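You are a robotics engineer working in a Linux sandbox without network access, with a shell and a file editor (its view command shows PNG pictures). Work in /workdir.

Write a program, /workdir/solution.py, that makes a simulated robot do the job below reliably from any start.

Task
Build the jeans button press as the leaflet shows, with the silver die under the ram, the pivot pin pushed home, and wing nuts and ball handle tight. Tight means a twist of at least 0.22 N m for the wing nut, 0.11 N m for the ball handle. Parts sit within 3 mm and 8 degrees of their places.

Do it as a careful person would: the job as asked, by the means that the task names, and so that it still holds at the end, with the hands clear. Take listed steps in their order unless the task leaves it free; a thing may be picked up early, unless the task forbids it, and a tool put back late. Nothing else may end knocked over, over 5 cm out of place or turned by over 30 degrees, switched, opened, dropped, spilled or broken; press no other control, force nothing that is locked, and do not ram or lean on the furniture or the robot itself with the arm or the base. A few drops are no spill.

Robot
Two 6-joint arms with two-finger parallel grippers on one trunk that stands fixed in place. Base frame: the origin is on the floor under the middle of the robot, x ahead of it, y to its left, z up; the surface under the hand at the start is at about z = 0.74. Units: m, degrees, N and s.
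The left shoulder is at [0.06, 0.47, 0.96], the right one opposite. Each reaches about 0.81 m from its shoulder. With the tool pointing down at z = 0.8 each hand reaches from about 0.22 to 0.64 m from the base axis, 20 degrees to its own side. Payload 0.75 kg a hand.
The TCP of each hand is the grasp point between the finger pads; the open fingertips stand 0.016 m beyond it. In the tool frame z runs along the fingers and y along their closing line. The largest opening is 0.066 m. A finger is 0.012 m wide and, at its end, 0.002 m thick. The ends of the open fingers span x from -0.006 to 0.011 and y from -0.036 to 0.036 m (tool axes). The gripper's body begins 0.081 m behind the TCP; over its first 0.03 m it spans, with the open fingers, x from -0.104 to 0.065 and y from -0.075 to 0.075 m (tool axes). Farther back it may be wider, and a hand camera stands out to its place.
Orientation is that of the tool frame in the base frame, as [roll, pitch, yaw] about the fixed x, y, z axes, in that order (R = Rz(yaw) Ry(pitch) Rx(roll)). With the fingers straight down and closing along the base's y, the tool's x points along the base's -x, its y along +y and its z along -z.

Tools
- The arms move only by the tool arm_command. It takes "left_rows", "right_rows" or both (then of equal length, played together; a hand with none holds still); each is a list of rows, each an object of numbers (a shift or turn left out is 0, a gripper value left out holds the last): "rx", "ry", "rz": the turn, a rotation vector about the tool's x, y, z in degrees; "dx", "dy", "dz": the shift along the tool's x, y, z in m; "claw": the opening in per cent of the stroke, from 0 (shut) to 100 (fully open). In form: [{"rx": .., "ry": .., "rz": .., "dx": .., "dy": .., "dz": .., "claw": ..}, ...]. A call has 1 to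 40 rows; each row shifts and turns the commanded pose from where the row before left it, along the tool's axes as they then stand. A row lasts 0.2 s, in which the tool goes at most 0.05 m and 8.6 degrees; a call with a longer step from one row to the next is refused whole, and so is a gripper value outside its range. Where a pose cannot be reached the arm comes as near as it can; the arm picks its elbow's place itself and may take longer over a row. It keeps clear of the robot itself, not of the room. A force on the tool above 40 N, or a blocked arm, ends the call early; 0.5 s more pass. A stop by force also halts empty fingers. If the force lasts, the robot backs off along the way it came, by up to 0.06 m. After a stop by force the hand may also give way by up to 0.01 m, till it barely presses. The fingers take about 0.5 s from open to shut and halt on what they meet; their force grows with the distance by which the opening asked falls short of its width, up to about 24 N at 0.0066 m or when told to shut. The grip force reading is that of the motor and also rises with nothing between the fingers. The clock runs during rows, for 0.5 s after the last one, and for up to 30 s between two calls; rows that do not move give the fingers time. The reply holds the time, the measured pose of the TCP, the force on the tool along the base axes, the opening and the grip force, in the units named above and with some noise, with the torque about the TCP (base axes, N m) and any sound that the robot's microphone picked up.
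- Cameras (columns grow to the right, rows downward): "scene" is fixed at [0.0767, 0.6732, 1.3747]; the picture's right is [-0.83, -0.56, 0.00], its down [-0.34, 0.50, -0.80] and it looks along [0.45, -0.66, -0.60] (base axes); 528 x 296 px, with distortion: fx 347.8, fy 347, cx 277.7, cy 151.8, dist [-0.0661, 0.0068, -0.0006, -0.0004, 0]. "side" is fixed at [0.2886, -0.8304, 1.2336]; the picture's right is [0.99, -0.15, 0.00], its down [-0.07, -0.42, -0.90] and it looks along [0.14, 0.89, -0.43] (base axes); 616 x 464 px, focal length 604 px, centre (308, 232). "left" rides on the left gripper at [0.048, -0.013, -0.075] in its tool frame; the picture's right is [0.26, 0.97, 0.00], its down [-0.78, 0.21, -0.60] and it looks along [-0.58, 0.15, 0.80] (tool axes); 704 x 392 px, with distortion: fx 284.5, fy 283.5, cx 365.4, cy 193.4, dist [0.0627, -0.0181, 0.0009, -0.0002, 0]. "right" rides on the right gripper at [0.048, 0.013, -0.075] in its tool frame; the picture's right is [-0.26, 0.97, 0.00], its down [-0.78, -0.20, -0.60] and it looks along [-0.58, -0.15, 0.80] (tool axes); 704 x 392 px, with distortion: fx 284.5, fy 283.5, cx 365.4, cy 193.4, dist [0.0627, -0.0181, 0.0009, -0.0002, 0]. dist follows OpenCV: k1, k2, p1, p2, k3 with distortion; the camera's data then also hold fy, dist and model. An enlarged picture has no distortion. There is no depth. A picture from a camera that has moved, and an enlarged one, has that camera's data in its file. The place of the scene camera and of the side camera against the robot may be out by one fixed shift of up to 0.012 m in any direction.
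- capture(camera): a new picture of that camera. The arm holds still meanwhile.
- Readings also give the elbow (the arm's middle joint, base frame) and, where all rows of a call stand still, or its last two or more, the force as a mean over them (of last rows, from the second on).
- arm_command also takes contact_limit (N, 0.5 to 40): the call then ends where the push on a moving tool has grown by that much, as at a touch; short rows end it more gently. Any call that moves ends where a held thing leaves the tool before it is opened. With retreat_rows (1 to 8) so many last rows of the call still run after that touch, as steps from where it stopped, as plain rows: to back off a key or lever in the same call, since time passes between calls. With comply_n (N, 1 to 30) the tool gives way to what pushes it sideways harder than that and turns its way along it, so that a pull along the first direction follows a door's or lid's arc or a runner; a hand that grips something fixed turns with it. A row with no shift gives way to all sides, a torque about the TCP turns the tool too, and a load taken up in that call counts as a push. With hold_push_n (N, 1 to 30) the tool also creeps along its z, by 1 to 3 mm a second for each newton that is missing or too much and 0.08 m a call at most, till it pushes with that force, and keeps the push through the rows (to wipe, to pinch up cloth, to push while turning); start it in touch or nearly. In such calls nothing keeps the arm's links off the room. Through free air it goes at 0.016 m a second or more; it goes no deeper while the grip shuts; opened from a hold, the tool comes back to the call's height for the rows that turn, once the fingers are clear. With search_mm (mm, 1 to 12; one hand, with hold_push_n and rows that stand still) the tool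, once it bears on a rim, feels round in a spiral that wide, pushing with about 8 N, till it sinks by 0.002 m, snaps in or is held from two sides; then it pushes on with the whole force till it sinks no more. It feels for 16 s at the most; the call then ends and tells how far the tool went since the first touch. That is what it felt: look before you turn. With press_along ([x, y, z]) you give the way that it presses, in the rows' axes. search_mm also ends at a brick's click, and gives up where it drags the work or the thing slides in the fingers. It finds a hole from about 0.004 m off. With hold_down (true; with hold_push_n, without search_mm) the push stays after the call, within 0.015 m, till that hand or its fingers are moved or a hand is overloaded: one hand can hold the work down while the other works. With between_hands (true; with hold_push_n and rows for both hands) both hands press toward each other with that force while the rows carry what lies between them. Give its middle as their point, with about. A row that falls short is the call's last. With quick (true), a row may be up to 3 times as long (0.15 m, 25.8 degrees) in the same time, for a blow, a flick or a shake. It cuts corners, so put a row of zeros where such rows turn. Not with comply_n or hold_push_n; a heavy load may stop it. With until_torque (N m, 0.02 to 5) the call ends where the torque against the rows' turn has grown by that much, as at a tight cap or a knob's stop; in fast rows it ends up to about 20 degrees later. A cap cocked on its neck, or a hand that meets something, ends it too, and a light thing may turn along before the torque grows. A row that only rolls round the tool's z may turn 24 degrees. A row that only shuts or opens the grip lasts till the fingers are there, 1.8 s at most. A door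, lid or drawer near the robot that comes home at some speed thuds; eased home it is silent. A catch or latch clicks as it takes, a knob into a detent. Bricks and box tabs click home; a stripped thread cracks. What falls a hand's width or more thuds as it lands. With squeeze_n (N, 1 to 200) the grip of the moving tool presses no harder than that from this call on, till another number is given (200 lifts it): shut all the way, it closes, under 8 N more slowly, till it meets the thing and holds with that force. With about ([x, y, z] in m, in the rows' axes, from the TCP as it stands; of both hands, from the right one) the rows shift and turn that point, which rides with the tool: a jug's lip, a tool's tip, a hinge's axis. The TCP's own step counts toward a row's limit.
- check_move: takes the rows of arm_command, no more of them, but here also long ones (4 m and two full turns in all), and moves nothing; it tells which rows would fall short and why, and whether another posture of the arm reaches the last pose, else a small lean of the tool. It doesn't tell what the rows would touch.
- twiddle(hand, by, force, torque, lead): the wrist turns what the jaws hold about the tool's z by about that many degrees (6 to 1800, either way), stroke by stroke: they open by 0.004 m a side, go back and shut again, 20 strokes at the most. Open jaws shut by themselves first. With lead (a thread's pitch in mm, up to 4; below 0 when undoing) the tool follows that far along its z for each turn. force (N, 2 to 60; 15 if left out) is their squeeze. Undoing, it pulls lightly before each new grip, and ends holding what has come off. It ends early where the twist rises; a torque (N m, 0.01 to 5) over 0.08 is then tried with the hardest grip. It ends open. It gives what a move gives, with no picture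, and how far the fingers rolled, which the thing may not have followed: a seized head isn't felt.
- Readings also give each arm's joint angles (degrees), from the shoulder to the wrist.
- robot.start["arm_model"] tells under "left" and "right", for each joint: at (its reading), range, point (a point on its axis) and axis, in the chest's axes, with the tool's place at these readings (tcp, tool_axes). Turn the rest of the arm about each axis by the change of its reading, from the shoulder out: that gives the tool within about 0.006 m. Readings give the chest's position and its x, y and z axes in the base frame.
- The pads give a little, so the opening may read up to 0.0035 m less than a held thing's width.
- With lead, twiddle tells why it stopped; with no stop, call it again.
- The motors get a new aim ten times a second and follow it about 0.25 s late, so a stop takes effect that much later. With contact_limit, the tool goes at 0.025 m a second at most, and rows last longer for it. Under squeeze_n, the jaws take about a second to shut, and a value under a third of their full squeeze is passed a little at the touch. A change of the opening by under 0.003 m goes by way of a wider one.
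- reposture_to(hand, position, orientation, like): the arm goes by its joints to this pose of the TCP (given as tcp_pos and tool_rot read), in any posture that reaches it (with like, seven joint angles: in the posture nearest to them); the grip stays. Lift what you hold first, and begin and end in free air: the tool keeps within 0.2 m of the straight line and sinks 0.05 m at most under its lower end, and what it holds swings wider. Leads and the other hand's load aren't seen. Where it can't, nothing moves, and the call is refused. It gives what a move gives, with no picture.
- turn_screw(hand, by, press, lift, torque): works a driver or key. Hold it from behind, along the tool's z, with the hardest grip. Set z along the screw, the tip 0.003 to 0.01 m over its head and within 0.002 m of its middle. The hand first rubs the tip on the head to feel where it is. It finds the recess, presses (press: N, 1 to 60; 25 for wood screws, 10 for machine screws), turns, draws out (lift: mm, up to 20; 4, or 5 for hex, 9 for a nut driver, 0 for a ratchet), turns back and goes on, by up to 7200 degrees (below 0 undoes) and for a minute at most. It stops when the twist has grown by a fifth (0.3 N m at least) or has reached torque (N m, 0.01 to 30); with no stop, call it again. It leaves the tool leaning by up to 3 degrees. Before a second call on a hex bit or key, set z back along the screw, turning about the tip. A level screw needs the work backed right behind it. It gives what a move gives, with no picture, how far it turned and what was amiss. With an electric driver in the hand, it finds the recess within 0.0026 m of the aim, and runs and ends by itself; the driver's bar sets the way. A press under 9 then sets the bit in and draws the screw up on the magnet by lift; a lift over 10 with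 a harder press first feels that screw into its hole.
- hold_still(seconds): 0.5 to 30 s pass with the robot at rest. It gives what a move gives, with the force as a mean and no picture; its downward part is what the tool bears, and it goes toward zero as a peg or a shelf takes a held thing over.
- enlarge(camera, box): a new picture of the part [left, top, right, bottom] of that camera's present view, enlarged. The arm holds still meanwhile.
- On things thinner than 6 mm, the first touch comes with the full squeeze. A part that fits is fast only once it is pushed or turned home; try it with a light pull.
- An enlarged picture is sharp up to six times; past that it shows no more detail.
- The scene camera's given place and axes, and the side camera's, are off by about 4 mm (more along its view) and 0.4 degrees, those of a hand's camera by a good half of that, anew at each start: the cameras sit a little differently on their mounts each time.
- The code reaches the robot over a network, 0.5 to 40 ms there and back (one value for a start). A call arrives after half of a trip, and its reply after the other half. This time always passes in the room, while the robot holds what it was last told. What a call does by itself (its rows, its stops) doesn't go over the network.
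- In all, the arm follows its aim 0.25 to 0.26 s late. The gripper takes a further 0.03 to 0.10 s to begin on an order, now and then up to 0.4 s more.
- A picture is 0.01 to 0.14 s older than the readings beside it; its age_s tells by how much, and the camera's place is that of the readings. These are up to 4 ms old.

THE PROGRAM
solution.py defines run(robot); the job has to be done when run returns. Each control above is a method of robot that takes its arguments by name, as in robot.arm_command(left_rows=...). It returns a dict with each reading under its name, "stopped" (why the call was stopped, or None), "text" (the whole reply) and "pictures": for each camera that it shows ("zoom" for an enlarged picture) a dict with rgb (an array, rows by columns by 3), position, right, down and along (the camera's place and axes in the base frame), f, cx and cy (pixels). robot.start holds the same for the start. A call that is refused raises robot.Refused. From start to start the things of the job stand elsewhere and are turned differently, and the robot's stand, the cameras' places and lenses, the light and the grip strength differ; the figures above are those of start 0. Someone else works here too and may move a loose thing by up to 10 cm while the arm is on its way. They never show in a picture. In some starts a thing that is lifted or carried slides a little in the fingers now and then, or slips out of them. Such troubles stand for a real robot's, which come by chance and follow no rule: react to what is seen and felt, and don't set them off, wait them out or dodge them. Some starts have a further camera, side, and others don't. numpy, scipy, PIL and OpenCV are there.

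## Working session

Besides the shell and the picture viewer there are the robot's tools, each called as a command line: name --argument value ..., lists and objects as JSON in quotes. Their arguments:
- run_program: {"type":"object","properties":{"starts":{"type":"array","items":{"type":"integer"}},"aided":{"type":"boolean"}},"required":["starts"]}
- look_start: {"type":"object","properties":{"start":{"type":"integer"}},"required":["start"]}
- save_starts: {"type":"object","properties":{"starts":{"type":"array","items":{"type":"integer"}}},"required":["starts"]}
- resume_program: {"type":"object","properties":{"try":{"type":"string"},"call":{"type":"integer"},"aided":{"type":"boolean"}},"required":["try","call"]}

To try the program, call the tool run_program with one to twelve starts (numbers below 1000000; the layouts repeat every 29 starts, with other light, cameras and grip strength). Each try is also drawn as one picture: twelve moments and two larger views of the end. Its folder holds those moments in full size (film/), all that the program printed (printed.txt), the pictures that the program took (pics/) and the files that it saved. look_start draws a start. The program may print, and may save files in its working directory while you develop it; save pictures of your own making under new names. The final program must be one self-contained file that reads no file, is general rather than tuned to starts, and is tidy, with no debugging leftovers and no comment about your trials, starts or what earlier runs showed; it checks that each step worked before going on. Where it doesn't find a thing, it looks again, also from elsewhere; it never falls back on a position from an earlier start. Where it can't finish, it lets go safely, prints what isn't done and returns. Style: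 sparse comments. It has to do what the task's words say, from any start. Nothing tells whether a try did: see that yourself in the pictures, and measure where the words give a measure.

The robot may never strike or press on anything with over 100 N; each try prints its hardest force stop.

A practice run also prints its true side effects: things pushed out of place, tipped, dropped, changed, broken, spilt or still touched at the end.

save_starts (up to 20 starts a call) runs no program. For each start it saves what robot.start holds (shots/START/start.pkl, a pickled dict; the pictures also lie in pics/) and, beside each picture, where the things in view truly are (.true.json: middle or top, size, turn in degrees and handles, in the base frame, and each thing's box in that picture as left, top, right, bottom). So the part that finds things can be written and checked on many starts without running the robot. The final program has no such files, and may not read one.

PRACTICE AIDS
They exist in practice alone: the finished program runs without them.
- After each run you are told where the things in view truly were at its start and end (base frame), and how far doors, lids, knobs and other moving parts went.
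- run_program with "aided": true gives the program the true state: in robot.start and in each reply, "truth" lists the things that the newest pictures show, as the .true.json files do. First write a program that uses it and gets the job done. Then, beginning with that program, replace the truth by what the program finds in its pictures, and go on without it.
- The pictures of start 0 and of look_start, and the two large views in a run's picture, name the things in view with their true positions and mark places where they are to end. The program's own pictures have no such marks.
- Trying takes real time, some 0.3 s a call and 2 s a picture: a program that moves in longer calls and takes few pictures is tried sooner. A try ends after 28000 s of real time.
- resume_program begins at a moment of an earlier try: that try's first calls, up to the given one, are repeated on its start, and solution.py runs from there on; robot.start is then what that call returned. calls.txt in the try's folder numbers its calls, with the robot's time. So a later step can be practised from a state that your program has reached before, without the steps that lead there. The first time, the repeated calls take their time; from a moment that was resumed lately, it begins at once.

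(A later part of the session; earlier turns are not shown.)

```bash
cd /workdir; cat src/shapes.py; cat exp/e27.py exp/e26.py exp/e25.py f1.py f3.py tools.py
```

```text
class Solid:
    """A convex body, given by its corners in mm."""

    def __init__(self, corners):
        P = self.corners = np.asarray(corners, float) / 1000
        hull = ConvexHull(P)
        eq = hull.equations
        self.planes = eq[np.unique(np.round(eq * [1, 1, 1, 100], 3), axis=0, return_index=True)[1]]
        face, k = np.nonzero(hull.neighbors > np.arange(len(eq))[:, None])
        edges = np.stack([P[hull.simplices[face, (k + 1) % 3]], P[hull.simplices[face, (k + 2) % 3]],
                          eq[face, :3], eq[hull.neighbors[face, k], :3]], 1)
        self.edges = edges[np.sum(edges[:, 2] * edges[:, 3], 1) < 0.99999]
        self.triangles = P[hull.simplices]


def box(x0, x1, y0, y1, z0, z1):
    return Solid([(x, y, z) for x in (x0, x1) for y in (y0, y1) for z in (z0, z1)])


def slab(outline, y0, y1):
    return Solid([(x, y, z) for x, z in outline for y in (y0, y1)])


def lathe(profile, x=0, y=0, sides=24):
    turn = np.arange(sides) * 2 * np.pi / sides
    return Solid([(x + r * math.cos(a), y + r * math.sin(a), z) for r, z in profile for a in turn])


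def ring(centre, diameter, normal=UP):
    """The rim of a hole or a mark on a flat face, as edges."""
    normal = unit(normal)
    u = unit(np.cross(normal, [0.9, 0.1, 0.3]))
    turn = np.linspace(0, 2 * np.pi, 25)[:, None]
    P = (centre + diameter / 2 * (np.cos(turn) * u + np.sin(turn) * np.cross(normal, u))) / 1000
    return np.stack([P[:-1], P[1:], np.tile(normal, (24, 1)), np.tile(normal, (24, 1))], 1)


class Shape:
    """Convex bodies joined to one thing."""

    def __init__(self, solids, rings=()):
        self.solids, self.rings = solids, list(rings)
        self.planes = np.vstack([s.planes for s in solids])
        self.firsts = np.cumsum([0] + [len(s.planes) for s in solids[:-1]])
        self.edges = np.vstack([s.edges for s in solids] + list(rings))
        bend = np.sum(self.edges[:, 2] * self.edges[:, 3], 1)
        self.sharp = (bend < 0.8) | (bend > 0.999999)
        self.corners = np.vstack([s.corners for s in solids])
        self.middle = (self.corners.min(0) + self.corners.max(0)) / 2
        self.radius = np.linalg.norm(self.corners - self.middle, axis=1).max()

    def decks(self):
        """The middle, half sides and height of each body that stands on the ground."""
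        spans = [(s.corners.min(0), s.corners.max(0)) for s in self.solids]
        return np.array([[*(low + high)[:2] / 2, *(high - low)[:2] / 2, high[2]] for low, high in spans if low[2] < 0.001])

    def gap(self, P):
        """How far points lie outside, at least."""
        return np.maximum.reduceat(P @ self.planes[:, :3].T + self.planes[:, 3], self.firsts, axis=1).min(1)

    def hides(self, P, eye, grow=-0.0002):
        start = P @ self.planes[:, :3].T + self.planes[:, 3] - grow
        fall = start - (self.planes[:, :3] @ eye + self.planes[:, 3] - grow)
        t = start / np.where(np.abs(fall) < 1e-12, 1e-12, fall)
        enter = np.maximum.reduceat(np.where(fall > -1e-12, t, 0), self.firsts, axis=1)
        leave = np.minimum.reduceat(np.where(fall > -1e-12, 1, t), self.firsts, axis=1)
        return (np.maximum(enter, 0) < np.minimum(leave, 1)).any(1)

    def outline(self, eye, count):
        """Points on the edges that face eye, and the edges' directions."""
        E = self.edges
        front = np.einsum('ijk,ik->ij', E[:, 2:], eye - E[:, 0]) > 0
        E = E[(front[:, 0] != front[:, 1]) | (front[:, 0] & self.sharp)]
        along = E[:, 1] - E[:, 0]
        length = np.linalg.norm(np.cross(along, unit(eye - self.middle)), axis=1) + 1e-9
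        ends = np.cumsum(length)
        at = (np.arange(count) + 0.5) * ends[-1] / count
        k = np.searchsorted(ends, at)
        return E[k, 1] - along[k] * ((ends[k] - at) / length[k])[:, None], along[k] / np.linalg.norm(along[k], axis=1, keepdims=True)

    def skin(self):
        step = 0.003 if self.radius < 0.06 else 0.005
        points = [self.corners]
        for tri in np.vstack([s.triangles for s in self.solids]):
            n = int(np.linalg.norm(tri - np.roll(tri, 1, 0), axis=1).max() / step) + 1
            i, j = np.triu_indices(n + 1)
            points.append(np.column_stack([i, j - i, n - j]) / n @ tri)
        points = np.vstack(points)
        return points[np.unique(np.round(points / step), axis=0, return_index=True)[1]]


def joined(members):
    """One shape made of several, each with its pose."""
    return Shape([Solid(apply(T, solid.corners) * 1000) for shape, T in members for solid in shape.solids],
                 [np.hstack([apply(T, edges[:, :2]), edges[:, 2:] @ T[:3, :3].T]) for shape, T in members for edges in shape.rings])


def die(radius, recess):
    return Shape([lathe([(3, 0), (3.8, 0.8), (3.8, 9.4)], sides=12), lathe([(radius, 9.4), (radius, 25.4)])],
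                 [ring((0, 0, 25.4), recess)] if recess else [])


WING = [(6, 0.5), (7, 0.5), (16.8, 7.7), (16.8, 17.1), (10.9, 17.1), (6, 9)]
SHAPES = {
    'base': Shape([box(-124.8, 124.8, -54.8, 54.8, 0, 20), lathe([(3, 20), (3, 26), (2, 27)], 62, 13, 12)]
                  + [lathe([(3, 20), (3, 38), (2, 39)], x, 13, 12) for x in (-80, 90)],
                  [ring((x, -35, 20), d) for x, d in ((-45, 8.6), (15, 8.6), (-27, 7.9), (33, 7.9))]),
    'frame': Shape([box(-99.9, 99.9, -24, 24, 0, 9.9), box(14.3, 41.7, -13, 13, 9.9, 146),
                    box(14.3, 41.7, 6.6, 13.4, 146, 170), box(14.3, 41.7, -13.4, -6.6, 146, 170),
                    slab([(0.5, 9.9), (14.3, 9.9), (14.3, 38.5)], -6, 6),
                    slab([(-17, 86), (14.3, 69), (14.3, 111), (-17, 106.7)], -9.5, 9.5), lathe([(16, 76.3), (16, 115)], -30.2)],
                   [ring((x, 0, 9.9), d) for x, d in ((-85, 7), (85, 7), (57, 7), (-30, 8.4))] + [ring((-30.2, 0, 115), 22.8)]
                   + [ring((28, 13.4 * s, 158.2), 6.5, (0, s, 0)) for s in (-1, 1)]),
    'washer': Shape([lathe([(9, 0), (9, 2)])], [ring((0, 0, 2), 7.4), ring((0, 0, 0), 7.4, -UP)]),
    'wing nut': Shape([lathe([(7, 0), (7, 8.9)]), slab(WING, -1.3, 1.3), slab([(-x, z) for x, z in WING], -1.3, 1.3)],
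                      [ring((0, 0, 8.9), 6.8), ring((0, 0, 0), 6.8, -UP)]),
    'silver die': die(11, 0),
    'brass die': die(9, 8),
    'black die': die(9, 12),
    'spring': Shape([lathe([(9.2, 0.3), (9.2, 25.3)])], [ring((0, 0, 24.5), 14), ring((0, 0, 1), 14, -UP)]),
    'ram': Shape([lathe([(5, 0), (6, 1), (6, 74)], sides=16), lathe([(11, 74), (11, 85), (10, 86)])]),
    'lever': Shape([slab([(-82, 0), (-82, 7.7), (-62, 7.7), (-62, 0)], -5.8, 5.8),
                    slab([(-62, 0), (-62, 7.7), (18, 19.8), (82, 19.8), (82, 0)], -5.8, 5.8),
                    lathe([(3, 7.7), (3, 15), (2, 16)], -72, 0, 12)], [ring((68.2, 5.8 * s, 10), 6.5, (0, s, 0)) for s in (-1, 1)]),
    'pin': Shape([lathe([(1.7, 0), (2.9, 2), (2.9, 31)], sides=12), lathe([(9.2, 31), (9.2, 49), (8.2, 50)], sides=6)]),
    'ball': Shape([lathe([(9, 0), (9, 9)]), lathe([(9, 9), (14.7, 14.5), (16, 21.5), (13, 30.2), (6, 35)])], [ring((0, 0, 0), 7, -UP)]),
    'board': Shape([box(-210, 210, -340, 340, -6, 0)]),
    'holders': Shape([box(-164, -156, 30, 110, 0, 8), box(-105, 55, 250, 290, 0, 14), box(93, 127, 183, 217, 0, 30)],
                     [ring((x, 270, 14), 8.6) for x in (-80, -25, 30)] + [ring((110, 200, 30), 13)]),
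}


@functools.lru_cache(None)
def fingers(opening):
    """Both fingers in the tool's frame, so many mm apart."""
    blade = [(x, y, 16.5) for x in (-2, 8.5) for y in (0, 2)] + [(x, y, -45) for x in (-17, 23) for y in (3, 24)]
    root = [(x, y, z) for x, z in ((23, -45), (32, -52), (32, -58), (24, -82), (-20, -82), (-22, -58), (-17, -45)) for y in (3, 25)]
    return Shape([Solid([(x, side * (opening / 2 + y), z) for x, y, z in part]) for part in (blade, root) for side in (1, -1)])


@functools.lru_cache(None)
def palm(lens_side):
    """The gripper's body, wrist and cameras."""
    return Shape([
        box(-24, 26, -75, 75, -112, -81), box(-38, 30, -30, 30, -150, -112), box(-38, 38, -32, 32, -240, -150),
        slab([(26, -86), (44, -76), (55, -72), (66, -84), (55, -99), (26, -96)], 13 * lens_side - 13, 13 * lens_side + 13),
        slab([(-38, -118), (-58, -116), (-94, -99), (-110, -126), (-72, -148), (-38, -142)], -32, 32)])

SURVEY = ((-0.18, 0.34, 0), (-0.05, 0.38, 0), (0.1, 0.33, 0), (0.1, 0.07, 0), (-0.16, 0.04, 0), (-0.08, 0.12, 100), (-0.02, 0.2, -110))
HALVES = ((20, 0, 372, 196), (332, 0, 684, 196))

def survey_pose(arm, x, y, spin):
    point = np.array([x, y, BOARD_Z])
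    for slant, yaw, distance in itertools.product((12, 20, 28, 36, 44), (0, 15, 30), (0.31, 0.35, 0.39)):
        T = arm.facing(point, distance, -yaw * DEG * arm.sign, slant * DEG, spin * DEG * arm.sign)
        q = arm.ik(T, reach=0.58)
        if q is not None and T[2, 3] > 0.97:
            return q

def main(robot):
    b = Builder(robot)
    for arm in b.arms:
        arm.resync()
        arm.drive([b.parking(arm)]); arm.parked = True
    views = [View(p) for p in list(robot.start['pictures'].values()) + [robot.capture(camera='scene')['pictures']['scene']]]
    score, T = spot_base(views); c = T[:3, 3]
    note(score, c)
    for arm in b.arms:
        for x, y, spin in SURVEY:
            q = survey_pose(arm, c[0] + x, c[1] + y * arm.sign, spin)
            if q is None: continue
            arm.drive([q], pace=0.045, rest=True)
            arm.look(); [arm.enlarged(h) for h in HALVES]
        arm.drive([b.parking(arm)], pace=0.045)


def mount(b, k):
    part, seat = b.scene.parts[k], b.seats[k]
    if part.T is None: return
    note('=====', part.kind, ROBOT.clock)
    b.insert(part, seat)
    if part.kind in TIGHT:
        checkpoint(b, f'{k}in'); b.screw(part, seat)
    if part.kind == 'pin':
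        checkpoint(b, f'{k}in'); b.push_home(part, seat)
    checkpoint(b, str(k))


def main(robot):
    b = setup(robot); sc = b.scene
    checkpoint(b, 'survey')
    lost = [p for p in sc.parts[1:3] if p.T is None]
    for p in lost:
        o = sc.parts[1].T; p.T = shifted(o, (0, -0.05 if o[1, 3] > sc.board.T[1, 3] + .07 else 0.05, 0))
    for k in [-1] + list(range(13)):
        try:
            mount(b, k) if k >= 0 else b.stage()
        except Exception:
            note('FAILED', k, _tb.format_exc()[-500:]); print('FAILED', k, _tb.format_exc().splitlines()[-1][:80])
            if k in (0, 9, 10): return
            for a in b.arms:
                if a.parked: continue
                a.resync()
                if a.held:
                    a.slide(shifted(a.tool, UP * 0.04), pace=0.01); p = a.held[0]
                    b.go(a, b.parking(a)); a.jaws(0.06); a.held = None; p.T = None
                else:
                    a.jaws(a.width + 0.01); a.slide(shifted(a.tool, -a.tool[:3, 2] * 0.03), pace=0.01)
    for a in b.arms: b.go(a, b.parking(a))


def main(robot):
    now = robot.start
    path, k = ('031_start7/state_3in', 3) if now['clock'] < 500 else ('030_start2/state_12in', 12)
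    b = restore(robot, '/workdir/runs/' + path + '.pkl')
    for a in b.arms: a.take(now)
    part, seat = b.scene.parts[k], b.seats[k]
    b.screw(part, seat)
    checkpoint(b, str(k))
    if k == 12:
        TIGHT['ball'] = 0.4
        b.screw(part, seat)
"""calibrate the 035 surveys, cache the result"""
from tools import *
import time
np.set_printoptions(precision=1,suppress=True,legacy='1.25')
def note(*a): print('  ',*a)
g=lib(*[f'src/{n}.py' for n in 'kin cam shapes fit arm scene plan find'.split()],note=note); globals().update(g)
for s in map(int,sys.argv[1:]):
    t=time.time(); d=f'runs/035_start{s}'
    arms,views,truth,start=survey_views(g,d)
    Ts=[]
    for a in arms.values():
        own=[v for v in views if v.arm is a]; a.calibrate(own)
        Ts.append(find_base([a.locate(v) for v in own if v.dist.any()]))
    a.shift(*np.round((Ts[0]-Ts[1])[:2,3]/GRID)*GRID); [v.arm.locate(v) for v in views]
    sc=Scene(); sc.base.T=Ts[0]; wide=[v for v in views if v.dist.any()]
    sc.board.T=sc.holders.T=find_board(wide,Ts[0][:3,3])
    print(s,[len(a.sightings) for a in arms.values()],'tie',np.round((Ts[0]-Ts[1])[:3,3]*1e3,1),'grey',[np.round(a.grey) for a in arms.values()],'board',np.round((sc.board.T-Ts[0])[:3,3]*1e3,1),round(time.time()-t,1))
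    off=(Ts[0][:3,3]-[t for t in truth if t['name']=='press base'][0]['centre'])*(1,1,0)
    for p,n in ((sc.frame,'press frame'),(sc.parts[10],'press lever')):
        t=time.time(); p.T=find_tinted(sc,views,p); tr=[t for t in truth if t['name']==n][0]
        print('  ',n,None if p.T is None else (np.round((p.centre-off-tr['centre'])*1e3,1),round(np.degrees(wrap(np.arctan2(p.T[1,0],p.T[0,0])-np.radians(tr['yaw']))),1),round(np.degrees(np.arccos(p.T[2,2])),1),tr['tilt']),round(time.time()-t,1))
    pickle.dump(dict(arms={k:(a.errors,a.lens,a.bias,a.grey) for k,a in arms.items()},off=off,parts=[p.T for p in (sc.board,sc.base,sc.frame,sc.parts[10])]),open(f'tmp/cal35_{s}.pkl','wb'))
from tools import *
import time
np.set_printoptions(precision=1,suppress=True,legacy='1.25')
V=os.environ.get('V')
NOTES=[]
def note(*a): NOTES.append(a)
ST={}; SP=[]
def stash(**k):
    ST.update(k)
    if 'spot' in k: SP.append(k['spot'])
g=lib(*[f'src/{n}.py' for n in 'kin cam shapes fit arm scene plan find'.split()],note=note,stash=stash); globals().update(g)
NAMES = {'press frame': 'frame', 'button die': 'silver die', 'rivet die': 'brass die', 'eyelet die': 'black die', 'return spring': 'spring', 'press ram': 'ram', 'press lever': 'lever', 'pivot pin': 'pin', 'ball handle': 'ball', 'washer': 'washer', 'wing nut': 'wing nut'}
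for s in map(int,sys.argv[1:]):
    arms,views,truth,sc=load35(g,s); t=time.time(); NOTES.clear(); SP.clear()
    t1=time.time()
    Search(sc,[v for v in views if not v.dist.any()]).find([p for p in sc.parts if p.T is None])
    print('START',s,len(SP),round(t1-t,1),round(time.time()-t1,1))
    for t_ in truth:
        k=NAMES.get(t_['name'])
        if not k: continue
        ps=[p for p in sc.parts if p.kind==k and p.T is not None]
        p=min(ps,key=lambda p:np.linalg.norm(p.centre-t_['centre']),default=None)
        d=p and (p.centre-t_['centre'])*1e3; tilt=p and np.degrees(np.arccos(np.clip(p.T[2,2],-1,1)))
        bad=p is None or np.linalg.norm(d)>2.5 or (k!='pin' and abs(tilt-t_['tilt'])>4)
        n=[n for n in NOTES if p and n[0]=='found' and np.allclose(n[2],p.centre*1e3)]
        if bad or V or (n and (n[0][3]<.2 or (n[0][5] and [o for o in n[0][5] if o[0]!=k and o[1]>n[0][3]-.05]))):
            print('  BAD' if bad else '   ok',k,d,p and round(tilt),t_['tilt'],n and (round(n[0][3],2),round(n[0][4],2),n[0][5]))
            if bad:
                for sp in SP:
                    if np.linalg.norm((sp[0]-t_['centre'])[:2])<.025: print('      spot',(sp[0]-t_['centre'])*1e3,sp[1],round(sp[2],2),[(a,round(b,2)) for a,b in sp[3][:3]])
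import pickle,glob,json,sys,os
import numpy as np
from PIL import Image
def lib(*names,**consts):
    g=dict(consts)
    for n in names: exec(compile(open(n).read(),n,'exec'),g)
    g.update(consts)
    return g
def load_run(d):
    log=pickle.load(open(d+'/log.pkl','rb'))
    files=sorted([f for f in glob.glob(d+'/pics/*.png') if not os.path.basename(f).startswith('000')],key=lambda f:int(os.path.basename(f).split('_')[0]))
    files=files[len(files)-sum(len(e[3]['pictures']) for e in log[1:]):]
    out=[];k=0;last=log[0][3]
    for n,name,kw,r in log[1:]:
        if 'left_tcp_pos' in r: last=r
        for cam,p in r['pictures'].items():
            p=dict(p); p['file']=files[k]; k+=1
            out.append(dict(n=n,cam=kw.get('camera',cam),zoom=cam=='zoom',pic=p,state=last))
    return log,out
def rgb(p):
    p=dict(p); p['rgb']=np.array(Image.open(p['file']).convert('RGB')); return p

class Fake:
    def __init__(self,start): self.start=start
def survey_views(g,d,upto=10**9):
    """arms and views of a run, with q of each picture"""
    log,out=load_run(d)
    start=dict(log[0][3]); start['pictures']={k:rgb(dict(p,file=f'{d}/pics/000_{k}.png')) for k,p in start['pictures'].items()}
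    arms={s:g['Arm'](Fake(start),s) for s in ('left','right')}
    views=[]
    for o in out:
        if o['cam'] not in arms or o['n']>upto: continue
        a=arms[o['cam']]; a.take(o['state']); v=a._seen(rgb(o['pic'])); v.zoomed=o['zoom']; v.n=o['n']; views.append(v)
    truth={}
    for e in log:
        for t in e[3].get('truth',[]): truth.setdefault((t['name'],tuple(t['centre'])),t)
    return arms,views,list(truth.values()),start

def calibrated(g,s):
    c=pickle.load(open('tmp/cal9.pkl','rb'))[s]
    arms,views,truth,start=survey_views(g,f'runs/009_start{s}')
    for a in arms.values(): a.errors=c['errors'][a.side].copy(); a.calibrated=True
    for v in views:
        v.T=v.arm.camera(v.q,v.told); v.blockers=[(v.fingers,v.arm.fk(v.q),0.0005)]
    seen=[]
    for t in truth:
        t=dict(t); t['centre']=np.array(t['centre'])+c['off']
        if not any(u['name']==t['name'] and np.linalg.norm(u['centre']-t['centre'])<.01 for u in seen): seen.append(t)
    return arms,views,seen,c['base'],start

def load35(g,s):
    c=pickle.load(open(f'tmp/cal35_{s}.pkl','rb'))
    arms,views,truth,start=survey_views(g,f'runs/035_start{s}')
    for k,a in arms.items():
        e,a.lens,a.bias,a.grey=c['arms'][k]; a.adopt(e)
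    for v in views: v.arm.locate(v)
    sc=g['Scene'](); sc.board.T,sc.base.T,sc.frame.T,sc.parts[10].T=c['parts']; sc.holders.T=sc.board.T
    seen=[]
    for t in truth:
        t=dict(t); t['centre']=np.array(t['centre'])+c['off']
        if not any(u['name']==t['name'] and np.linalg.norm(u['centre']-t['centre'])<.01 for u in seen): seen.append(t)
    return arms,views,seen,sc
```

```bash
cd /workdir; ls runs | tail -30 | tr '\n' ' '; grep -n "=====\|FAILED\|cpu" runs/034_start0/notes.txt; sed -n '/===== wing nut/,/checkpoint 3in/p' runs/034_start0/notes.txt | cut -c1-330 | head -40; cat exp/aided.py | head -60
```

```text
024_start7 025_start2 026_start7 027_start2 028_start7 029_start2 030_start2 031_start7 032_start2 033_start7 034_start0 034_start1 034_start10 034_start12 034_start2 034_start3 034_start4 034_start6 035_start10 035_start11 035_start13 035_start14 035_start15 035_start17 035_start18 035_start5 035_start6 035_start7 035_start8 035_start9 19:[67] ===== frame 110
39:[133] ===== washer 182
59:[166] ===== washer 231
80:[201] ===== wing nut 275
230:[506] ===== wing nut 833
273:[715] FAILED 4 Traceback (most recent call last):
288:[719] ===== silver die 1.01e+03
309:[756] ===== brass die 1.06e+03
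328:[788] ===== black die 1.1e+03
348:[836] ===== spring 1.16e+03
368:[878] ===== ram 1.21e+03
387:[925] ===== lever 1.26e+03
407:[962] ===== pin 1.3e+03
435:[1046] FAILED 11 Traceback (most recent call last):
446:[1049] ===== ball 1.38e+03
543:[1240] cpu 78.9 clock 1.77e+03
[201] ===== wing nut 275
[201] plan wing nut left ((0, 0, 12.5), (1, 0, 0)) 20 1 0.102 True
[201] go right 1 [-18.5 -34.8 123.    3.3  91.2  -0.8]
[202] go left 1 [-41.   36.2  89.4 -17.1  67.4 -46.8]
[205]   fit wing nut [-0.4 -0.3 -0.1] [ 0.1  0.1 -0.2] 0.791 234
[206]    reach [-1.3  2.3  0.9]
[207]    reach [-1.2  0.1  0.5]
[208]    reach [-0.6  0.1  1.3]
[209]   width 33 of 33.6 off [-0.5  0.1  0.1]
[211]   gauge wing nut [ 0.1 -0.1  0.2] [-0.1  0.8 -0.2] 0.764 3
[211] go left 2 [ -41.2   45.    69.1   -7.7   48.5 -154.1]
[213]   gauge wing nut [ 0.  -0.1 -0.1] [-0.2 -0.5 -0.3] 0.705 3
[215]   aim [-1.2 -1.4 -0.3] [ 0.1 -0.4 -0. ] 0.885 505
[215]   aim base [ 0.1  0.1 -0. ] [-0.   0.1 -0. ] 0.949 456
[235]   probe 2.5/9.0T 2.1/6.5T 1.5/6.6T 1.3/6.9T 0.7/6.1 0.2/5.1 0.3/4.8 0.3/4.6 2.9/-0.2 2.4/-0.2 1.3/-1.1 1.3/-1.1 1.3/-1.1 1.2/-1.1W 1.4/-1.1W 1.2/-1.2W 1.1/-1.2W 1.1/-1.2W 0.7/-1.4W 0.8/-1.3 met [-2.4  0.1  0. ] turn [-0.4  0.3 -0.5]
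[238]   gauge wing nut [-0.2  0.  -0.4] [-0.2  0.7 -0.6] 0.717 3
[240]   aim [-2.3  0.7  0.1] [-0.   0.   0.8] 0.837 507
[240]   aim base [0.1 0.1 0. ] [-0.   0.1  0. ] 0.956 445
[258]   probe 1.5/9.8T 0.2/10.3 1.6/8.5T 0.2/6.4 0.7/3.0T 0.3/2.2 1.2/1.7T 1.0/0.7 1.2/0.2 1.2/-0.2 1.2/-0.2 1.3/-0.2W 0.8/-1.2W 0.9/-1.3W 1.0/-1.3W 0.8/-1.2W 0.9/-1.3W 0.8/-1.3 met [ 0.7 -1.  -0. ] turn [-0.6 -0.7 -0.5]
[258]   start thread 66
[260]   let go [ 2.  -0.7 -0.2]
[262]   fit wing nut [-0.8 -0.1  0.2] [ 0.2  0.  -0. ] 0.712 235
[262]    TRUE wing nut [-84.8   0.4  27. ] yaw 235 tilt 0 | base [478. -19. 765.] -89
[262] checkpoint 3in
[506] ===== wing nut 833
[506] plan wing nut right ((0, 0, 12.5), (1, 0, 0)) 20 1 0.119 True
[506] go left 1 [ 15.3 -34.2 122.9   1.2  92.1   0.2]
[507] go right 2 [ 55.6  42.4  76.9  -7.9  77.2 -30.4]
[510]   fit wing nut [1.7 1.1 0.1] [-0.  -0.1 -0.3] 0.772 238
[511]    reach [-0.4 -0.6  0.3]
[512]    reach [ 0.1 -0.7 -0. ]
[513]    reach [ 0.1 -0.5  0.3]
[520]   width 33 of 33.6 off [ 0.5 -0.4  1.2]
[522]   gauge wing nut [ 0.7 -0.2  0. ] [ 0.7 -0.5 -0. ] 0.754 3
[522] go right 4 [31.1 46.1 67.  25.2 62.4 96.5]
[524]   gauge wing nut [-0.  0. -0.] [ 0.4 -0.1 -0. ] 0.718 3
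[526]   aim [-1.5  3.3  0.4] [-0.1  0.4  1. ] 0.884 529
[526]   aim base [-0.2  0.1  0.2] [-0.1 -0.2 -0.1] 0.923 475
[545]   probe 2.6/6.1T 0.8/5.1T 1.6/5.3T 0.3/4.7 0.6/3.1T 0.5/2.7 0.4/1.2 0.4/1.0 0.4/0.9 0.1/0.2 0.1/0.2 0.1/0.2 0.2/0.2W 0.2/0.2W 0.3/0.2W 0.1/0.1W 0.1/0.2W 0.0/0.1W 0.2/-0.0 met [-0.  -0.1  0. ] turn [ 0.1 -0.2  0.8]
[548]   gauge wing nut [0.1 0.1 0.1] [-0.3  0.1  0. ] 0.768 3


def survey_pose(arm, x, y, spin):
    point = np.array([x, y, BOARD_Z])
    for slant, yaw, distance in itertools.product((12, 20, 28, 36, 44), (0, 15, 30), (0.31, 0.35, 0.39)):
        T = arm.facing(point, distance, -yaw * DEG * arm.sign, slant * DEG, spin * DEG * arm.sign)
        q = arm.ik(T, reach=0.58)
        if q is not None and T[2, 3] > 0.97:
            return q


def setup(robot):
    b = Builder(robot); sc = b.scene
    for arm in b.arms:
        arm.resync()
        arm.drive([b.parking(arm)]); arm.parked = True
    c = np.array(robot.known['press base']['centre'])
    cw = np.array([round((c[0] + .013) / .02) * .02 - .013, round(c[1] / .02) * .02, BOARD_Z]); off = (cw - c) * (1, 1, 0)
    seen_views = []
    for arm in b.arms:
        views = []
        for x, y, spin in [(-.14, .22, 0), (.1, .2, 0), (.0, .0, 0), (-.14, 0, 0), (-.08, .05, 100), (-.03, .15, -110)]:
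            q = survey_pose(arm, c[0] + x, c[1] + y * arm.sign, spin)
            if q is None: continue
            arm.drive([q], pace=0.045, rest=True)
            views += [arm.look(), arm.enlarged([176, 0, 528, 196])]
        arm.drive([b.parking(arm)], pace=0.045)
        for v in views: arm.sight(v)
        arm.gauge_lens(views); arm.calibrate()
        views = [arm.locate(v) for v in views[1::2]]
        best = max((fit_shape(views, SHAPES['base'], pose(rot_z(-np.pi / 2), cw + [i * .02, j * .02, 0]), leeway([5, 5, 3], [.1, .1, 3]), 0.003, count=150)[1], i, j) for i in (-1, 0, 1) for j in (-1, 0, 1))
        arm.errors[12:14] -= np.array(best[1:]) * .02
        seen_views += [arm.locate(v) for v in views]
        note(arm.side, len(arm.sightings), best, np.degrees(arm.errors[:6]), arm.errors[9:] * 1e3)
    sc.base.T = pose(rot_z(-np.pi / 2), cw); sc.board.T = sc.holders.T = pose(None, cw + (.003, 0, 0))
    seen = []
    for t in robot.all[::-1]:
        k = NAMES.get(t['name'])
        if not k or k == 'base' or any(u['name'] == t['name'] and np.linalg.norm(np.subtract(u['centre'], t['centre'])) < .01 for u in seen): continue
        seen.append(t)
        p = [p for p in sc.parts if p.kind == k and p.T is None][0]
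        way = min(RESTS[k], key=lambda w: abs(max(np.abs(w)) - t['tilt'])) if k != 'pin' else (90, 0)
        p.T = sc.rest(k, way, np.radians(t['yaw']), t['centre'] + off)
        if k == 'washer': p.T[2, 3] += .008
        if k == 'frame' and t['tilt']: p.T = fit_shape(seen_views, p.shape, shifted(p.T, (0, 0, t['centre'][2] - p.centre[2])), leeway((2, 2, 2), (4, 4, 2)), .008, count=400)[0]
    for a in (1, 3):
        if all(p.T is not None for p in sc.parts[a:a + 2]): sc.parts[a:a + 2] = sorted(sc.parts[a:a + 2], key=lambda p: -p.T[1, 3])
    note('missing', [p.kind for p in sc.parts if p.T is None])
    return b
```

```bash
cd /workdir; for s in 0 1 3 6 12; do echo "--- $s"; sed -n '/===== lever/,/===== ball/p' runs/034_start$s/notes.txt | grep -v "reach\| go \|File\|^    \|gauge\|aim\|width" | cut -c1-420; done
```

```text
--- 0
[925] ===== lever 1.26e+03
[925] plan lever right ((10, 0, 12), (0, 1, 0)) 40 1 1.36 True
[929]   fit lever [0.3 0.7 0.3] [-0.2 -0.5 -0.1] 0.903 259
[951]   probe 0.5/10.5 0.7/7.0 0.6/2.9T 0.2/2.6 0.4/1.1 0.8/0.4 1.1/-0.4 1.0/-0.6 1.0/-0.6 1.0/-0.6W 1.4/-5.4 met [0.6 0.7 0. ] turn [ 0.8 -1.   0.1]
[959]   press 1.8/16.4 1.4/11.8 0.8/9.5 1.5/4.8 1.4/2.7 1.5/2.1 2.7/-0.2 2.7/-0.1 2.6/-0.0 turn [ 0.4  0.1 -0.9]
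[962]   fit lever [0.3 2.3 0.7] [-1.  -0.2 -0. ] 0.88 259
[962]    TRUE lever [-41.8   0.6 158. ] yaw 0 tilt 0 | base [473. -19. 765.] -89
[962] checkpoint 10
[962] ===== pin 1.3e+03
[962] plan pin right ((0, 0, 41), (0, 1, 0)) 90 1 0.91 True
[965]   fit pin [ 0.1  0.6 -0.1] [ 0.1 -0.1  0.1] 0.818 236
[1015]   probe 1.2/10.0T 0.8/5.7T 0.5/5.5T 0.1/6.1T 0.5/5.6T 0.1/5.6 0.4/5.2T 0.2/5.8T 0.6/6.6T 0.2/6.1 1.1/4.3T 0.3/4.3T 0.1/4.5T 0.2/4.6T 0.2/4.5T 0.8/3.4T 0.3/3.4 0.2/3.6 0.7/4.9 0.4/3.7 1.1/2.5 0.3/2.5 0.3/2.3 0.8/2.3 0.6/1.9 0.4/1.6 0.2/1.6 0.5/0.8 0.4/1.7 0.1/1.7 0.3/1.4W 1.6/-0.5W 2.3/-1.1W 1.8/-2.0W 0.9/-2.8 met [ 0.  -0.1 -0.1] turn [-0.8  0.5  3.6]
[1028]   press 1.1/21.2 1.3/18.0 1.3/14.4 2.0/10.6 2.4/7.7 2.0/4.9 1.8/3.8 2.0/3.4 1.8/3.7 1.8/4.1 2.0/2.6 2.0/2.6 1.9/2.7 1.7/3.4 turn [-1.6  6.3 10.9]
[1031]   fit pin [0.7 0.2 0.7] [ 0.1  0.4 -3.9] 0.189 180
[1031]    TRUE pin [ 24.7 -28.5 155. ] yaw -3 tilt 100 | base [474. -19. 765.] -89
[1031] checkpoint 11in
[1046]   pinch 43.5
[1046]    TRUE lever [-39.8   1.6 158. ] yaw -2 tilt 0 | base [474. -19. 765.] -89
[1046]    TRUE pin [ 24.7 -28.5 155. ] yaw -3 tilt 100 | base [474. -19. 765.] -89
[1046] FAILED 11 Traceback (most recent call last):
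<run_path>.Setback: the pin is not home

[1049] ===== ball 1.38e+03
--- 1
[1033] ===== lever 1.48e+03
[1033] plan lever right ((10, 0, 12), (0, 1, 0)) 50 1 1.13 True
[1037]   fit lever [1.4 2.8 0.1] [-0.1  0.  -0. ] 0.886 259
[1058]   probe 0.2/7.9 0.7/3.8T 0.9/3.6T 0.9/2.5T 0.5/2.2 0.3/1.9 1.3/-3.1 met [-0.1 -0.2 -0. ] turn [ 1.  -0.4 -0.4]
[1069]   press 1.4/18.7 0.5/15.6 1.4/7.8 0.7/3.9 0.7/3.3 1.1/2.2 1.0/1.6 0.9/1.6 1.0/1.6 1.3/1.1 1.9/0.8 2.1/0.6 turn [ 0.5 -0.3 -1.1]
[1072]   fit lever [-0.9 -1.   0.3] [1.1 1.6 0.8] 0.867 217
[1072]    TRUE lever [-40.6  -0.8 158. ] yaw 1 tilt 0 | base [524. -70. 765.] -88
[1072] checkpoint 10
[1072] ===== pin 1.53e+03
[1072] plan pin right ((0, 0, 41), (0, 1, 0)) 90 1 0.908 True
[1075]   fit pin [-1.5  1.  -0.1] [ 0.1 -0.1  0.4] 0.792 237
[1139]   probe 1.0/8.8 0.4/10.2 0.9/11.6 0.4/10.3 0.4/9.4 0.5/10.4 0.3/10.4 0.7/10.6 0.3/10.7 0.4/10.2 0.6/7.8 1.0/7.4T 0.9/7.6 1.4/8.1T 0.2/8.5 0.1/8.4 0.1/8.3 0.1/8.1 0.0/8.0 0.1/7.8 0.0/7.7 0.1/7.6 0.1/7.6 0.2/7.5T 0.0/6.7T 0.9/6.7 0.2/6.8 1.1/4.9T 0.4/4.9 1.1/5.2T 0.2/5.2 2.7/3.0T 0.8/2.9T 1.2/3.7T 0.4/3.5 0.8/2.4T 0.8/1.5 0.4/0.4 0.4/2.0T 0.2/1.9T 0.3/1.8T 0.3/1.7T 0.3/1.6 0.3/1.1 0.6/0.9 met [ 0.  -0.4 -0.5] tu
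[1190]   probe 0.8/7.8 0.9/8.0 1.5/8.6T 0.3/8.5 1.5/8.8T 0.6/9.6 0.4/10.5 0.3/9.9 0.4/9.2 0.3/8.2 0.8/8.5 0.2/8.1 0.4/8.0 0.8/8.0 0.6/6.9 1.0/7.1T 0.4/7.0 0.2/7.0 0.1/6.9 0.1/6.8 0.1/6.7 0.1/6.6 0.5/6.1 0.2/6.1 0.2/6.0 0.1/5.9 0.2/5.8 0.9/5.9T 0.9/4.8T 0.2/4.8 0.3/3.0 1.4/2.0T 0.9/3.5T 1.0/3.2T 0.5/3.0T 0.1/1.8T 0.7/2.1T 0.7/2.5T 0.8/2.4T 1.3/0.5 0.3/0.7 1.1/-0.9 1.1/-0.9 0.8/-0.9 0.8/-1.0W met [-0.   0.8  0.2] turn 
[1221]   probe 0.7/8.8 0.7/6.2 0.6/4.5T 0.2/4.1T 0.6/4.1T 0.3/5.3T 0.1/4.4T 0.2/4.3T 0.9/5.0T 0.2/4.1T 1.2/4.3T 1.2/5.9T 0.4/5.6 0.2/5.6 0.1/4.3T 1.0/4.6T 0.4/4.1 0.8/4.2T 1.0/2.4T 0.1/1.3 0.1/1.6 0.1/1.7 0.3/1.7W 2.4/-0.0W 1.1/-1.7W 1.2/-4.1 met [-0.   0.1 -0. ] turn [-0.6  1.   3. ]
[1227]   press 1.1/19.9 0.7/15.0 0.8/11.1 1.3/7.1 1.9/3.0 2.2/1.0 0.7/-2.0 turn [-0.2  1.4  4.4]
[1230]   fit pin [-1.8  0.7  0.2] [ 0.7 -1.1  0.4] 0.24 186
[1230]    TRUE pin [ 27.9 -16.2 157. ] yaw -1 tilt 93 | base [524. -70. 765.] -88
[1230] checkpoint 11in
[1248]   pinch 46.4
[1248]    TRUE lever [-38.5   1.2 158. ] yaw -1 tilt 0 | base [524. -70. 765.] -88
[1248]    TRUE pin [ 27.9 -16.2 157. ] yaw -1 tilt 93 | base [524. -70. 765.] -88
[1248] checkpoint 11
[1248] ===== ball 1.68e+03
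--- 3
[887] ===== lever 1.17e+03
[887] plan lever left ((10, 0, 12), (0, 1, 0)) -10 -1 0.148 True
[891]   fit lever [ 1.9 -1.2  0.1] [-0.  -0.5 -0. ] 0.862 252
[914]   probe 1.8/7.7T 1.1/6.7T 0.7/6.6 0.9/3.9T 0.9/4.0T 0.8/4.1T 1.1/3.8T 0.2/2.0 0.5/1.4 0.8/0.4 1.7/-3.2 met [-0.7  0.4  0. ] turn [-1.1 -0.7 -0.1]
[920]   press 1.4/18.6 0.9/11.6 0.7/6.7 0.4/1.7 0.6/-0.3 0.6/-0.6 0.6/-0.8 turn [-1.  -0.5 -0.5]
[923]   fit lever [ 0.2 -0.5  0.6] [-1.2  0.2 -0.5] 0.868 219
[923]    TRUE lever [-40.4   1.  158. ] yaw 0 tilt 0 | base [478. 127. 765.] -95
[923] checkpoint 10
[923] ===== pin 1.22e+03
[923] plan pin right ((0, 0, 41), (0, 1, 0)) 90 1 1.23 True
[927]   fit pin [ 0.4  0.4 -0.1] [ 0.1 -0.1  0.2] 0.739 237
[974]   probe 0.8/10.6 1.0/11.0 2.1/8.5T 1.0/6.2T 1.0/6.1T 0.2/6.0 2.4/6.6T 0.2/6.6 0.1/5.4 0.1/5.2 0.1/5.2 0.3/4.9 0.2/4.5 0.2/3.9 0.7/2.3T 0.3/4.5 0.3/4.5 1.0/3.4T 1.0/3.0T 2.3/2.9T 1.2/3.6T 0.8/3.6T 1.7/3.4T 0.7/2.1T 0.5/2.1T 0.7/2.9T 0.3/1.8 0.1/1.6 0.1/1.6 0.1/1.6W 1.7/0.7W 4.4/-0.5W 2.5/-2.2W 1.6/-2.3W 1.7/-3.7 met [ 0.   0.1 -0.1] turn [-1.   0.4  2. ]
[986]   press 1.5/20.3 0.3/15.2 1.3/12.7 0.7/7.8 0.6/4.7 0.8/5.0 0.8/3.9 1.1/3.8 0.7/2.2 0.8/1.9 0.8/1.9 0.8/0.7 0.8/-0.5 turn [-1.2  2.5 11.5]
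[989]   fit pin [ 1.4 -1.5  0.3] [-0. -0.  3.] 0.222 181
[989]    TRUE pin [ 27.2 -25.2 155. ] yaw 15 tilt 100 | base [478. 128. 765.] -95
[989] checkpoint 11in
[1007]    >> arm_command None heard: thud
[1008]   pinch 43
[1008]    TRUE lever [-38.2  -0.8 158. ] yaw 1 tilt 0 | base [478. 128. 765.] -95
[1008]    TRUE pin [ 27.2 -25.2 155. ] yaw 15 tilt 100 | base [478. 128. 765.] -95
[1008] FAILED 11 Traceback (most recent call last):
<run_path>.Setback: the pin is not home

[1011] ===== ball 1.3e+03
--- 6
[786] ===== lever 1.15e+03
[786] plan lever left ((10, 0, 12), (0, 1, 0)) 0 1 8.07 False
[790]   fit lever [ 2.1  0.6 -0.2] [ 0.1 -0.4  0.2] 0.918 259
[806]   press 0.7/8.6 0.3/3.0 0.6/1.0 0.4/0.6 0.5/-0.8 turn [0.2 0.1 0.3]
[809]   fit lever [0.2 0.3 0.3] [-0.  -0.7 -0.8] 0.882 259
[809] plan lever left ((10, 0, 12), (0, 1, 0)) -40 -1 1.3 True
[812]   fit lever [-0.3  1.8  0.3] [0.  0.3 0. ] 0.716 252
[836]   probe 1.3/6.3T 0.5/5.8 0.4/5.9 0.3/5.5 0.4/3.3 0.2/3.2 0.3/1.0 0.3/0.9 0.3/0.6 0.4/0.1 0.5/-6.1 met [0.2 0.3 0. ] turn [-0.8 -1.8 -0.5]
[846]   press 0.6/15.7 0.1/12.3 0.2/6.2 0.3/5.5 0.5/5.4 0.7/5.1 0.8/4.5 0.6/-0.1 0.5/-0.9 0.5/-0.8 0.6/-0.8 turn [-0.5 -0.7  1.4]
[849]   fit lever [ 1.  -0.5 -0.3] [-0.2 -0.8 -0.8] 0.873 141
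[849]    TRUE lever [-38.5   1.8 158. ] yaw -1 tilt 0 | base [516.  26. 765.] -92
[849] checkpoint 10
[849] ===== pin 1.24e+03
[849] plan pin right ((0, 0, 41), (0, 1, 0)) 90 1 1.04 True
[853]   fit pin [-0.7  0.5 -0.2] [ 0.1 -0.1  0.3] 0.709 237
[905]   probe 0.7/10.8 0.2/7.7 0.3/6.4 0.2/6.5 0.2/6.4 0.2/6.3 0.3/7.4 0.2/7.4 1.8/7.7T 0.0/7.4 1.6/7.0T 1.0/7.0T 0.9/6.9 0.7/6.9 1.8/7.1T 0.7/5.6 0.1/5.7 0.2/5.8 0.1/5.4 0.0/5.4 0.2/5.1 0.1/5.1T 0.2/5.0T 0.2/4.6T 0.2/4.5T 0.3/4.4T 0.7/2.5T 0.6/3.9 0.7/2.9T 1.0/2.9T 1.3/3.8T 0.2/0.9 0.7/0.9 0.8/0.9 0.1/1.1W 2.5/-0.9W 1.1/-1.4W 1.6/-3.1 met [-0.  -0.5 -0.6] turn [-0.8  0.5  3. ]
[911]   press 2.1/20.9 1.5/16.5 1.4/12.8 0.7/9.5 0.4/5.4 0.5/2.0 0.4/0.0 turn [-0.8  1.5  6.9]
[914]   fit pin [ 0.3  0.3 -0.1] [-0.5  0.1 -3.4] 0.293 180
[914]    TRUE pin [ 28.2 -18.8 157. ] yaw -3 tilt 94 | base [516.  26. 765.] -92
[914] checkpoint 11in
[929]   pinch 42.9
[929]    TRUE lever [-37.5  -0.1 158. ] yaw 0 tilt 0 | base [516.  26. 765.] -92
[929]    TRUE pin [ 28.2 -18.8 157. ] yaw -3 tilt 94 | base [516.  26. 765.] -92
[929] FAILED 11 Traceback (most recent call last):
<run_path>.Setback: the pin is not home

[932] ===== ball 1.32e+03
--- 12
[768] ===== lever 1.08e+03
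[768] plan lever left ((10, 0, 12), (0, 1, 0)) 0 -1 2.24 True
[771]   fit lever [-0.4  0.2 -0. ] [-0.  -0.  -3.2] 0.165 245
[771] FAILED 10 ution.py", line 1995, in main
<run_path>.Setback: the lever is not where it was

[771] cpu 60.5 clock 1.09e+03
```

```bash
cd /workdir; for s in 0 1 3; do echo "--- $s"; sed -n '/===== ball/,$p' runs/034_start$s/notes.txt | grep -v "reach\| go \|File\|^    \|gauge\|width.*of\|watch" | cut -c1-260 | head -24; done
```

```text
--- 0
[1049] ===== ball 1.38e+03
[1049] plan ball right ((0, 0, 21.5), (0, 1, 0)) 50 -1 2.28 True
[1052]   fit ball [ 0.2  0.9 -1. ] [-0.1  0.1 -3.2] 0.843 223
[1066]   aim [-0.  0. -0.] [-0.  0.  0.] 0 0
[1066]   aim lever [ 4.5  2.1 -5.9] [ 0.2  1.4 -1. ] 0.668 722
[1083]   probe 3.1/8.4T 1.3/9.8T 0.3/8.7 0.6/5.6 0.8/3.5T 0.8/3.0T 0.7/1.9T 0.1/1.0 0.3/1.0 1.0/1.1 1.0/0.8W 0.7/0.7W 0.7/0.1W 1.7/0.4W 1.7/0.2W 0.3/0.0W 0.7/-0.1 met [-0.7 -0.7  0. ] turn [ 0.7 -0.9 -1. ]
[1088]   aim [-0. -0. -0.] [-0. -0.  0.] 0 0
[1088]   aim lever [-3.2 -5.8  4. ] [ 0.7 -2.   0.1] 0.734 724
[1098]   probe 0.8/9.4 1.1/6.5T 0.2/1.9 0.7/0.9 1.1/-0.3 1.2/-1.5 1.2/-1.9 1.0/-2.3 1.0/-2.5 met [ 0.7 -0.9  0. ] turn [ 0.7 -0.3  0.3]
[1098]   start thread 54
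[1102]   fit ball [ 1.5  0.1 -0.4] [-0.3  0.2 -2.2] 0.766 225
[1102]    TRUE ball [-111.8    1.9  179. ] yaw -69 tilt 0 | base [474. -19. 765.] -89
[1102] checkpoint 12in
[1102] orbit left 30 -1 156 0.721
[1107]   aim [-0.  0. -0.] [-0. -0. -0.] 0 0
[1107]   aim base [-0.  0. -0.] [ 0. -0. -0.] 0 0
[1117]   stroke 0  from 0 by 156 width 30 30 twist 0.09 (0.07) friction 0.08 miss [-0.6 -0.9 -0. ] skew [ 0.1  0.  -0.3]
[1119]    TRUE ball [-112.7    2.9  179. ] yaw 135 tilt 0 | base [474. -19. 765.] -89
[1127]    >> arm_command None heard: thud
[1127]   stroke 1  from 0 by 156 width 29.9 29.9 twist 0.12 (0.09) friction 0.08 miss [-0.8 -1.3 -0.3] skew [-0.9 -0.3 -0.2]
[1129]    TRUE ball [-115.7    4.9  178. ] yaw -20 tilt 0 | base [474. -19. 765.] -89
[1135]   stroke 2  from 0 by 156 width 30 30 twist 0.15 (0.09) friction 0.09 miss [1.6 0.5 0.1] skew [-1.  -0.8 -0.1]
[1137]    TRUE ball [-116.7    5.   178. ] yaw 184 tilt 0 | base [474. -19. 765.] -89
[1146]   stroke 3  from 0 by 156 width 29.9 29.9 twist 0.06 (0.06) friction 0.11 miss [-0.   0.4 -1.6] skew [-1.1 -0.4 -0.2]
--- 1
[1248] ===== ball 1.68e+03
[1248] plan ball right ((0, 0, 21.5), (0, 1, 0)) 50 -1 1.59 True
[1251]   fit ball [-0.8 -0.7 -2.8] [ 0.1 -0.  -1.5] 0.726 223
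[1263]   aim [ 0. -0. -0.] [ 0.  0. -0.] 0 0
[1263]   aim lever [ 2.7 -1.5 -3.3] [-1.4 -1.9 -2.5] 0.685 718
[1287]   probe 1.2/9.4T 1.2/10.2 1.5/9.0T 1.3/6.8T 0.9/5.9T 1.6/6.9T 0.6/5.9 1.0/4.9T 1.3/4.8T 0.6/3.0T 0.8/2.7T 0.7/2.8T 0.6/2.7T 0.6/2.5T 0.6/3.0 1.2/3.4T 0.5/3.1 0.8/2.8T 1.9/-0.7 1.9/-1.5 1.8/-1.8 1.4/-1.8 1.3/-1.7W 0.6/-2.7 met [-1.9 -0.4 -0. ] turn [1.2 
[1287]   start thread 54
[1291]   fit ball [-1.8  0.8 -0.4] [ 0.1 -0.2  0.3] 0.822 224
[1291]    TRUE ball [-109.6    0.7  179. ] yaw 172 tilt 0 | base [524. -70. 765.] -88
[1291] checkpoint 12in
[1291] orbit left 45 -1 108 1.3
[1296]   aim [ 0. -0. -0.] [-0. -0. -0.] 0 0
[1296]   aim base [ 0. -0. -0.] [-0. -0. -0.] 0 0
[1316]   stroke 0  from 0 by 108 width 29.5 29.5 twist 0.07 (0.10) friction 0.08 miss [-0.4 -2.   1.2] skew [ 0.4  0.3 -0.3]
[1318]    TRUE ball [-109.6   -0.3  179. ] yaw 64 tilt 0 | base [524. -70. 765.] -88
[1324]   stroke 1  from 0 by 108 width 29.5 29.5 twist 0.05 (0.10) friction 0.08 miss [-0.3 -2.5  1.2] skew [1.1 1.7 0.2]
[1326]    TRUE ball [-110.6   -0.3  179. ] yaw -43 tilt 0 | base [524. -70. 765.] -88
[1333]   stroke 2  from 0 by 108 width 29.5 29.5 twist 0.06 (0.09) friction 0.07 miss [-1.7 -1.3  0.9] skew [ 0.7  1.1 -0.3]
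[1335]    TRUE ball [-111.6    0.7  178. ] yaw 209 tilt 0 | base [524. -70. 765.] -88
[1340]   stroke 3  from 0 by 108 width 29.5 29.5 twist 0.09 (0.14) friction 0.07 miss [-0.7 -1.1 -0.8] skew [ 0.6  1.1 -0. ]
[1342]    TRUE ball [-111.6    0.7  178. ] yaw 101 tilt 0 | base [524. -70. 765.] -88
[1347]   stroke 4  from 0 by 108 width 29.5 29.5 twist 0.06 (0.09) friction 0.07 miss [-0.6 -2.1 -0.4] skew [1.1 1.6 0.6]
[1349]    TRUE ball [-111.6    0.7  178. ] yaw -7 tilt 0 | base [524. -70. 765.] -88
[1357]   stroke 5  from 0 by 108 width 29.5 29.5 twist 0.08 (0.11) friction 0.07 miss [-0.6 -1.  -0.1] skew [ 0.5  1.2 -0.3]
--- 3
[1011] ===== ball 1.3e+03
[1011] plan ball left ((0, 0, 21.5), (0, 1, 0)) 30 1 0.201 True
[1014]   fit ball [ 1.2 -0.5 -0.6] [-0.   0.   0.4] 0.904 144
[1026]   aim [ 0.5  2.2 -0.5] [-0.1  0.2 -0. ] 0.606 384
[1026]   aim lever [-1.   0.1  2.9] [-0.6  0.7  0.5] 0.916 317
[1039]   probe 1.2/11.2 0.4/10.2 0.2/9.8 1.0/8.8 0.3/6.1 0.2/5.1 1.1/3.8T 0.7/3.2T 0.2/2.7 0.3/2.1 1.0/-1.2 1.1/-2.8 met [-0.2 -0.2  0. ] turn [-0.7 -0.7  1.2]
[1039]   start thread 96
[1041] FAILED 12  ~~~~~^^^^^^

[1046] cpu 68.5 clock 1.35e+03
```

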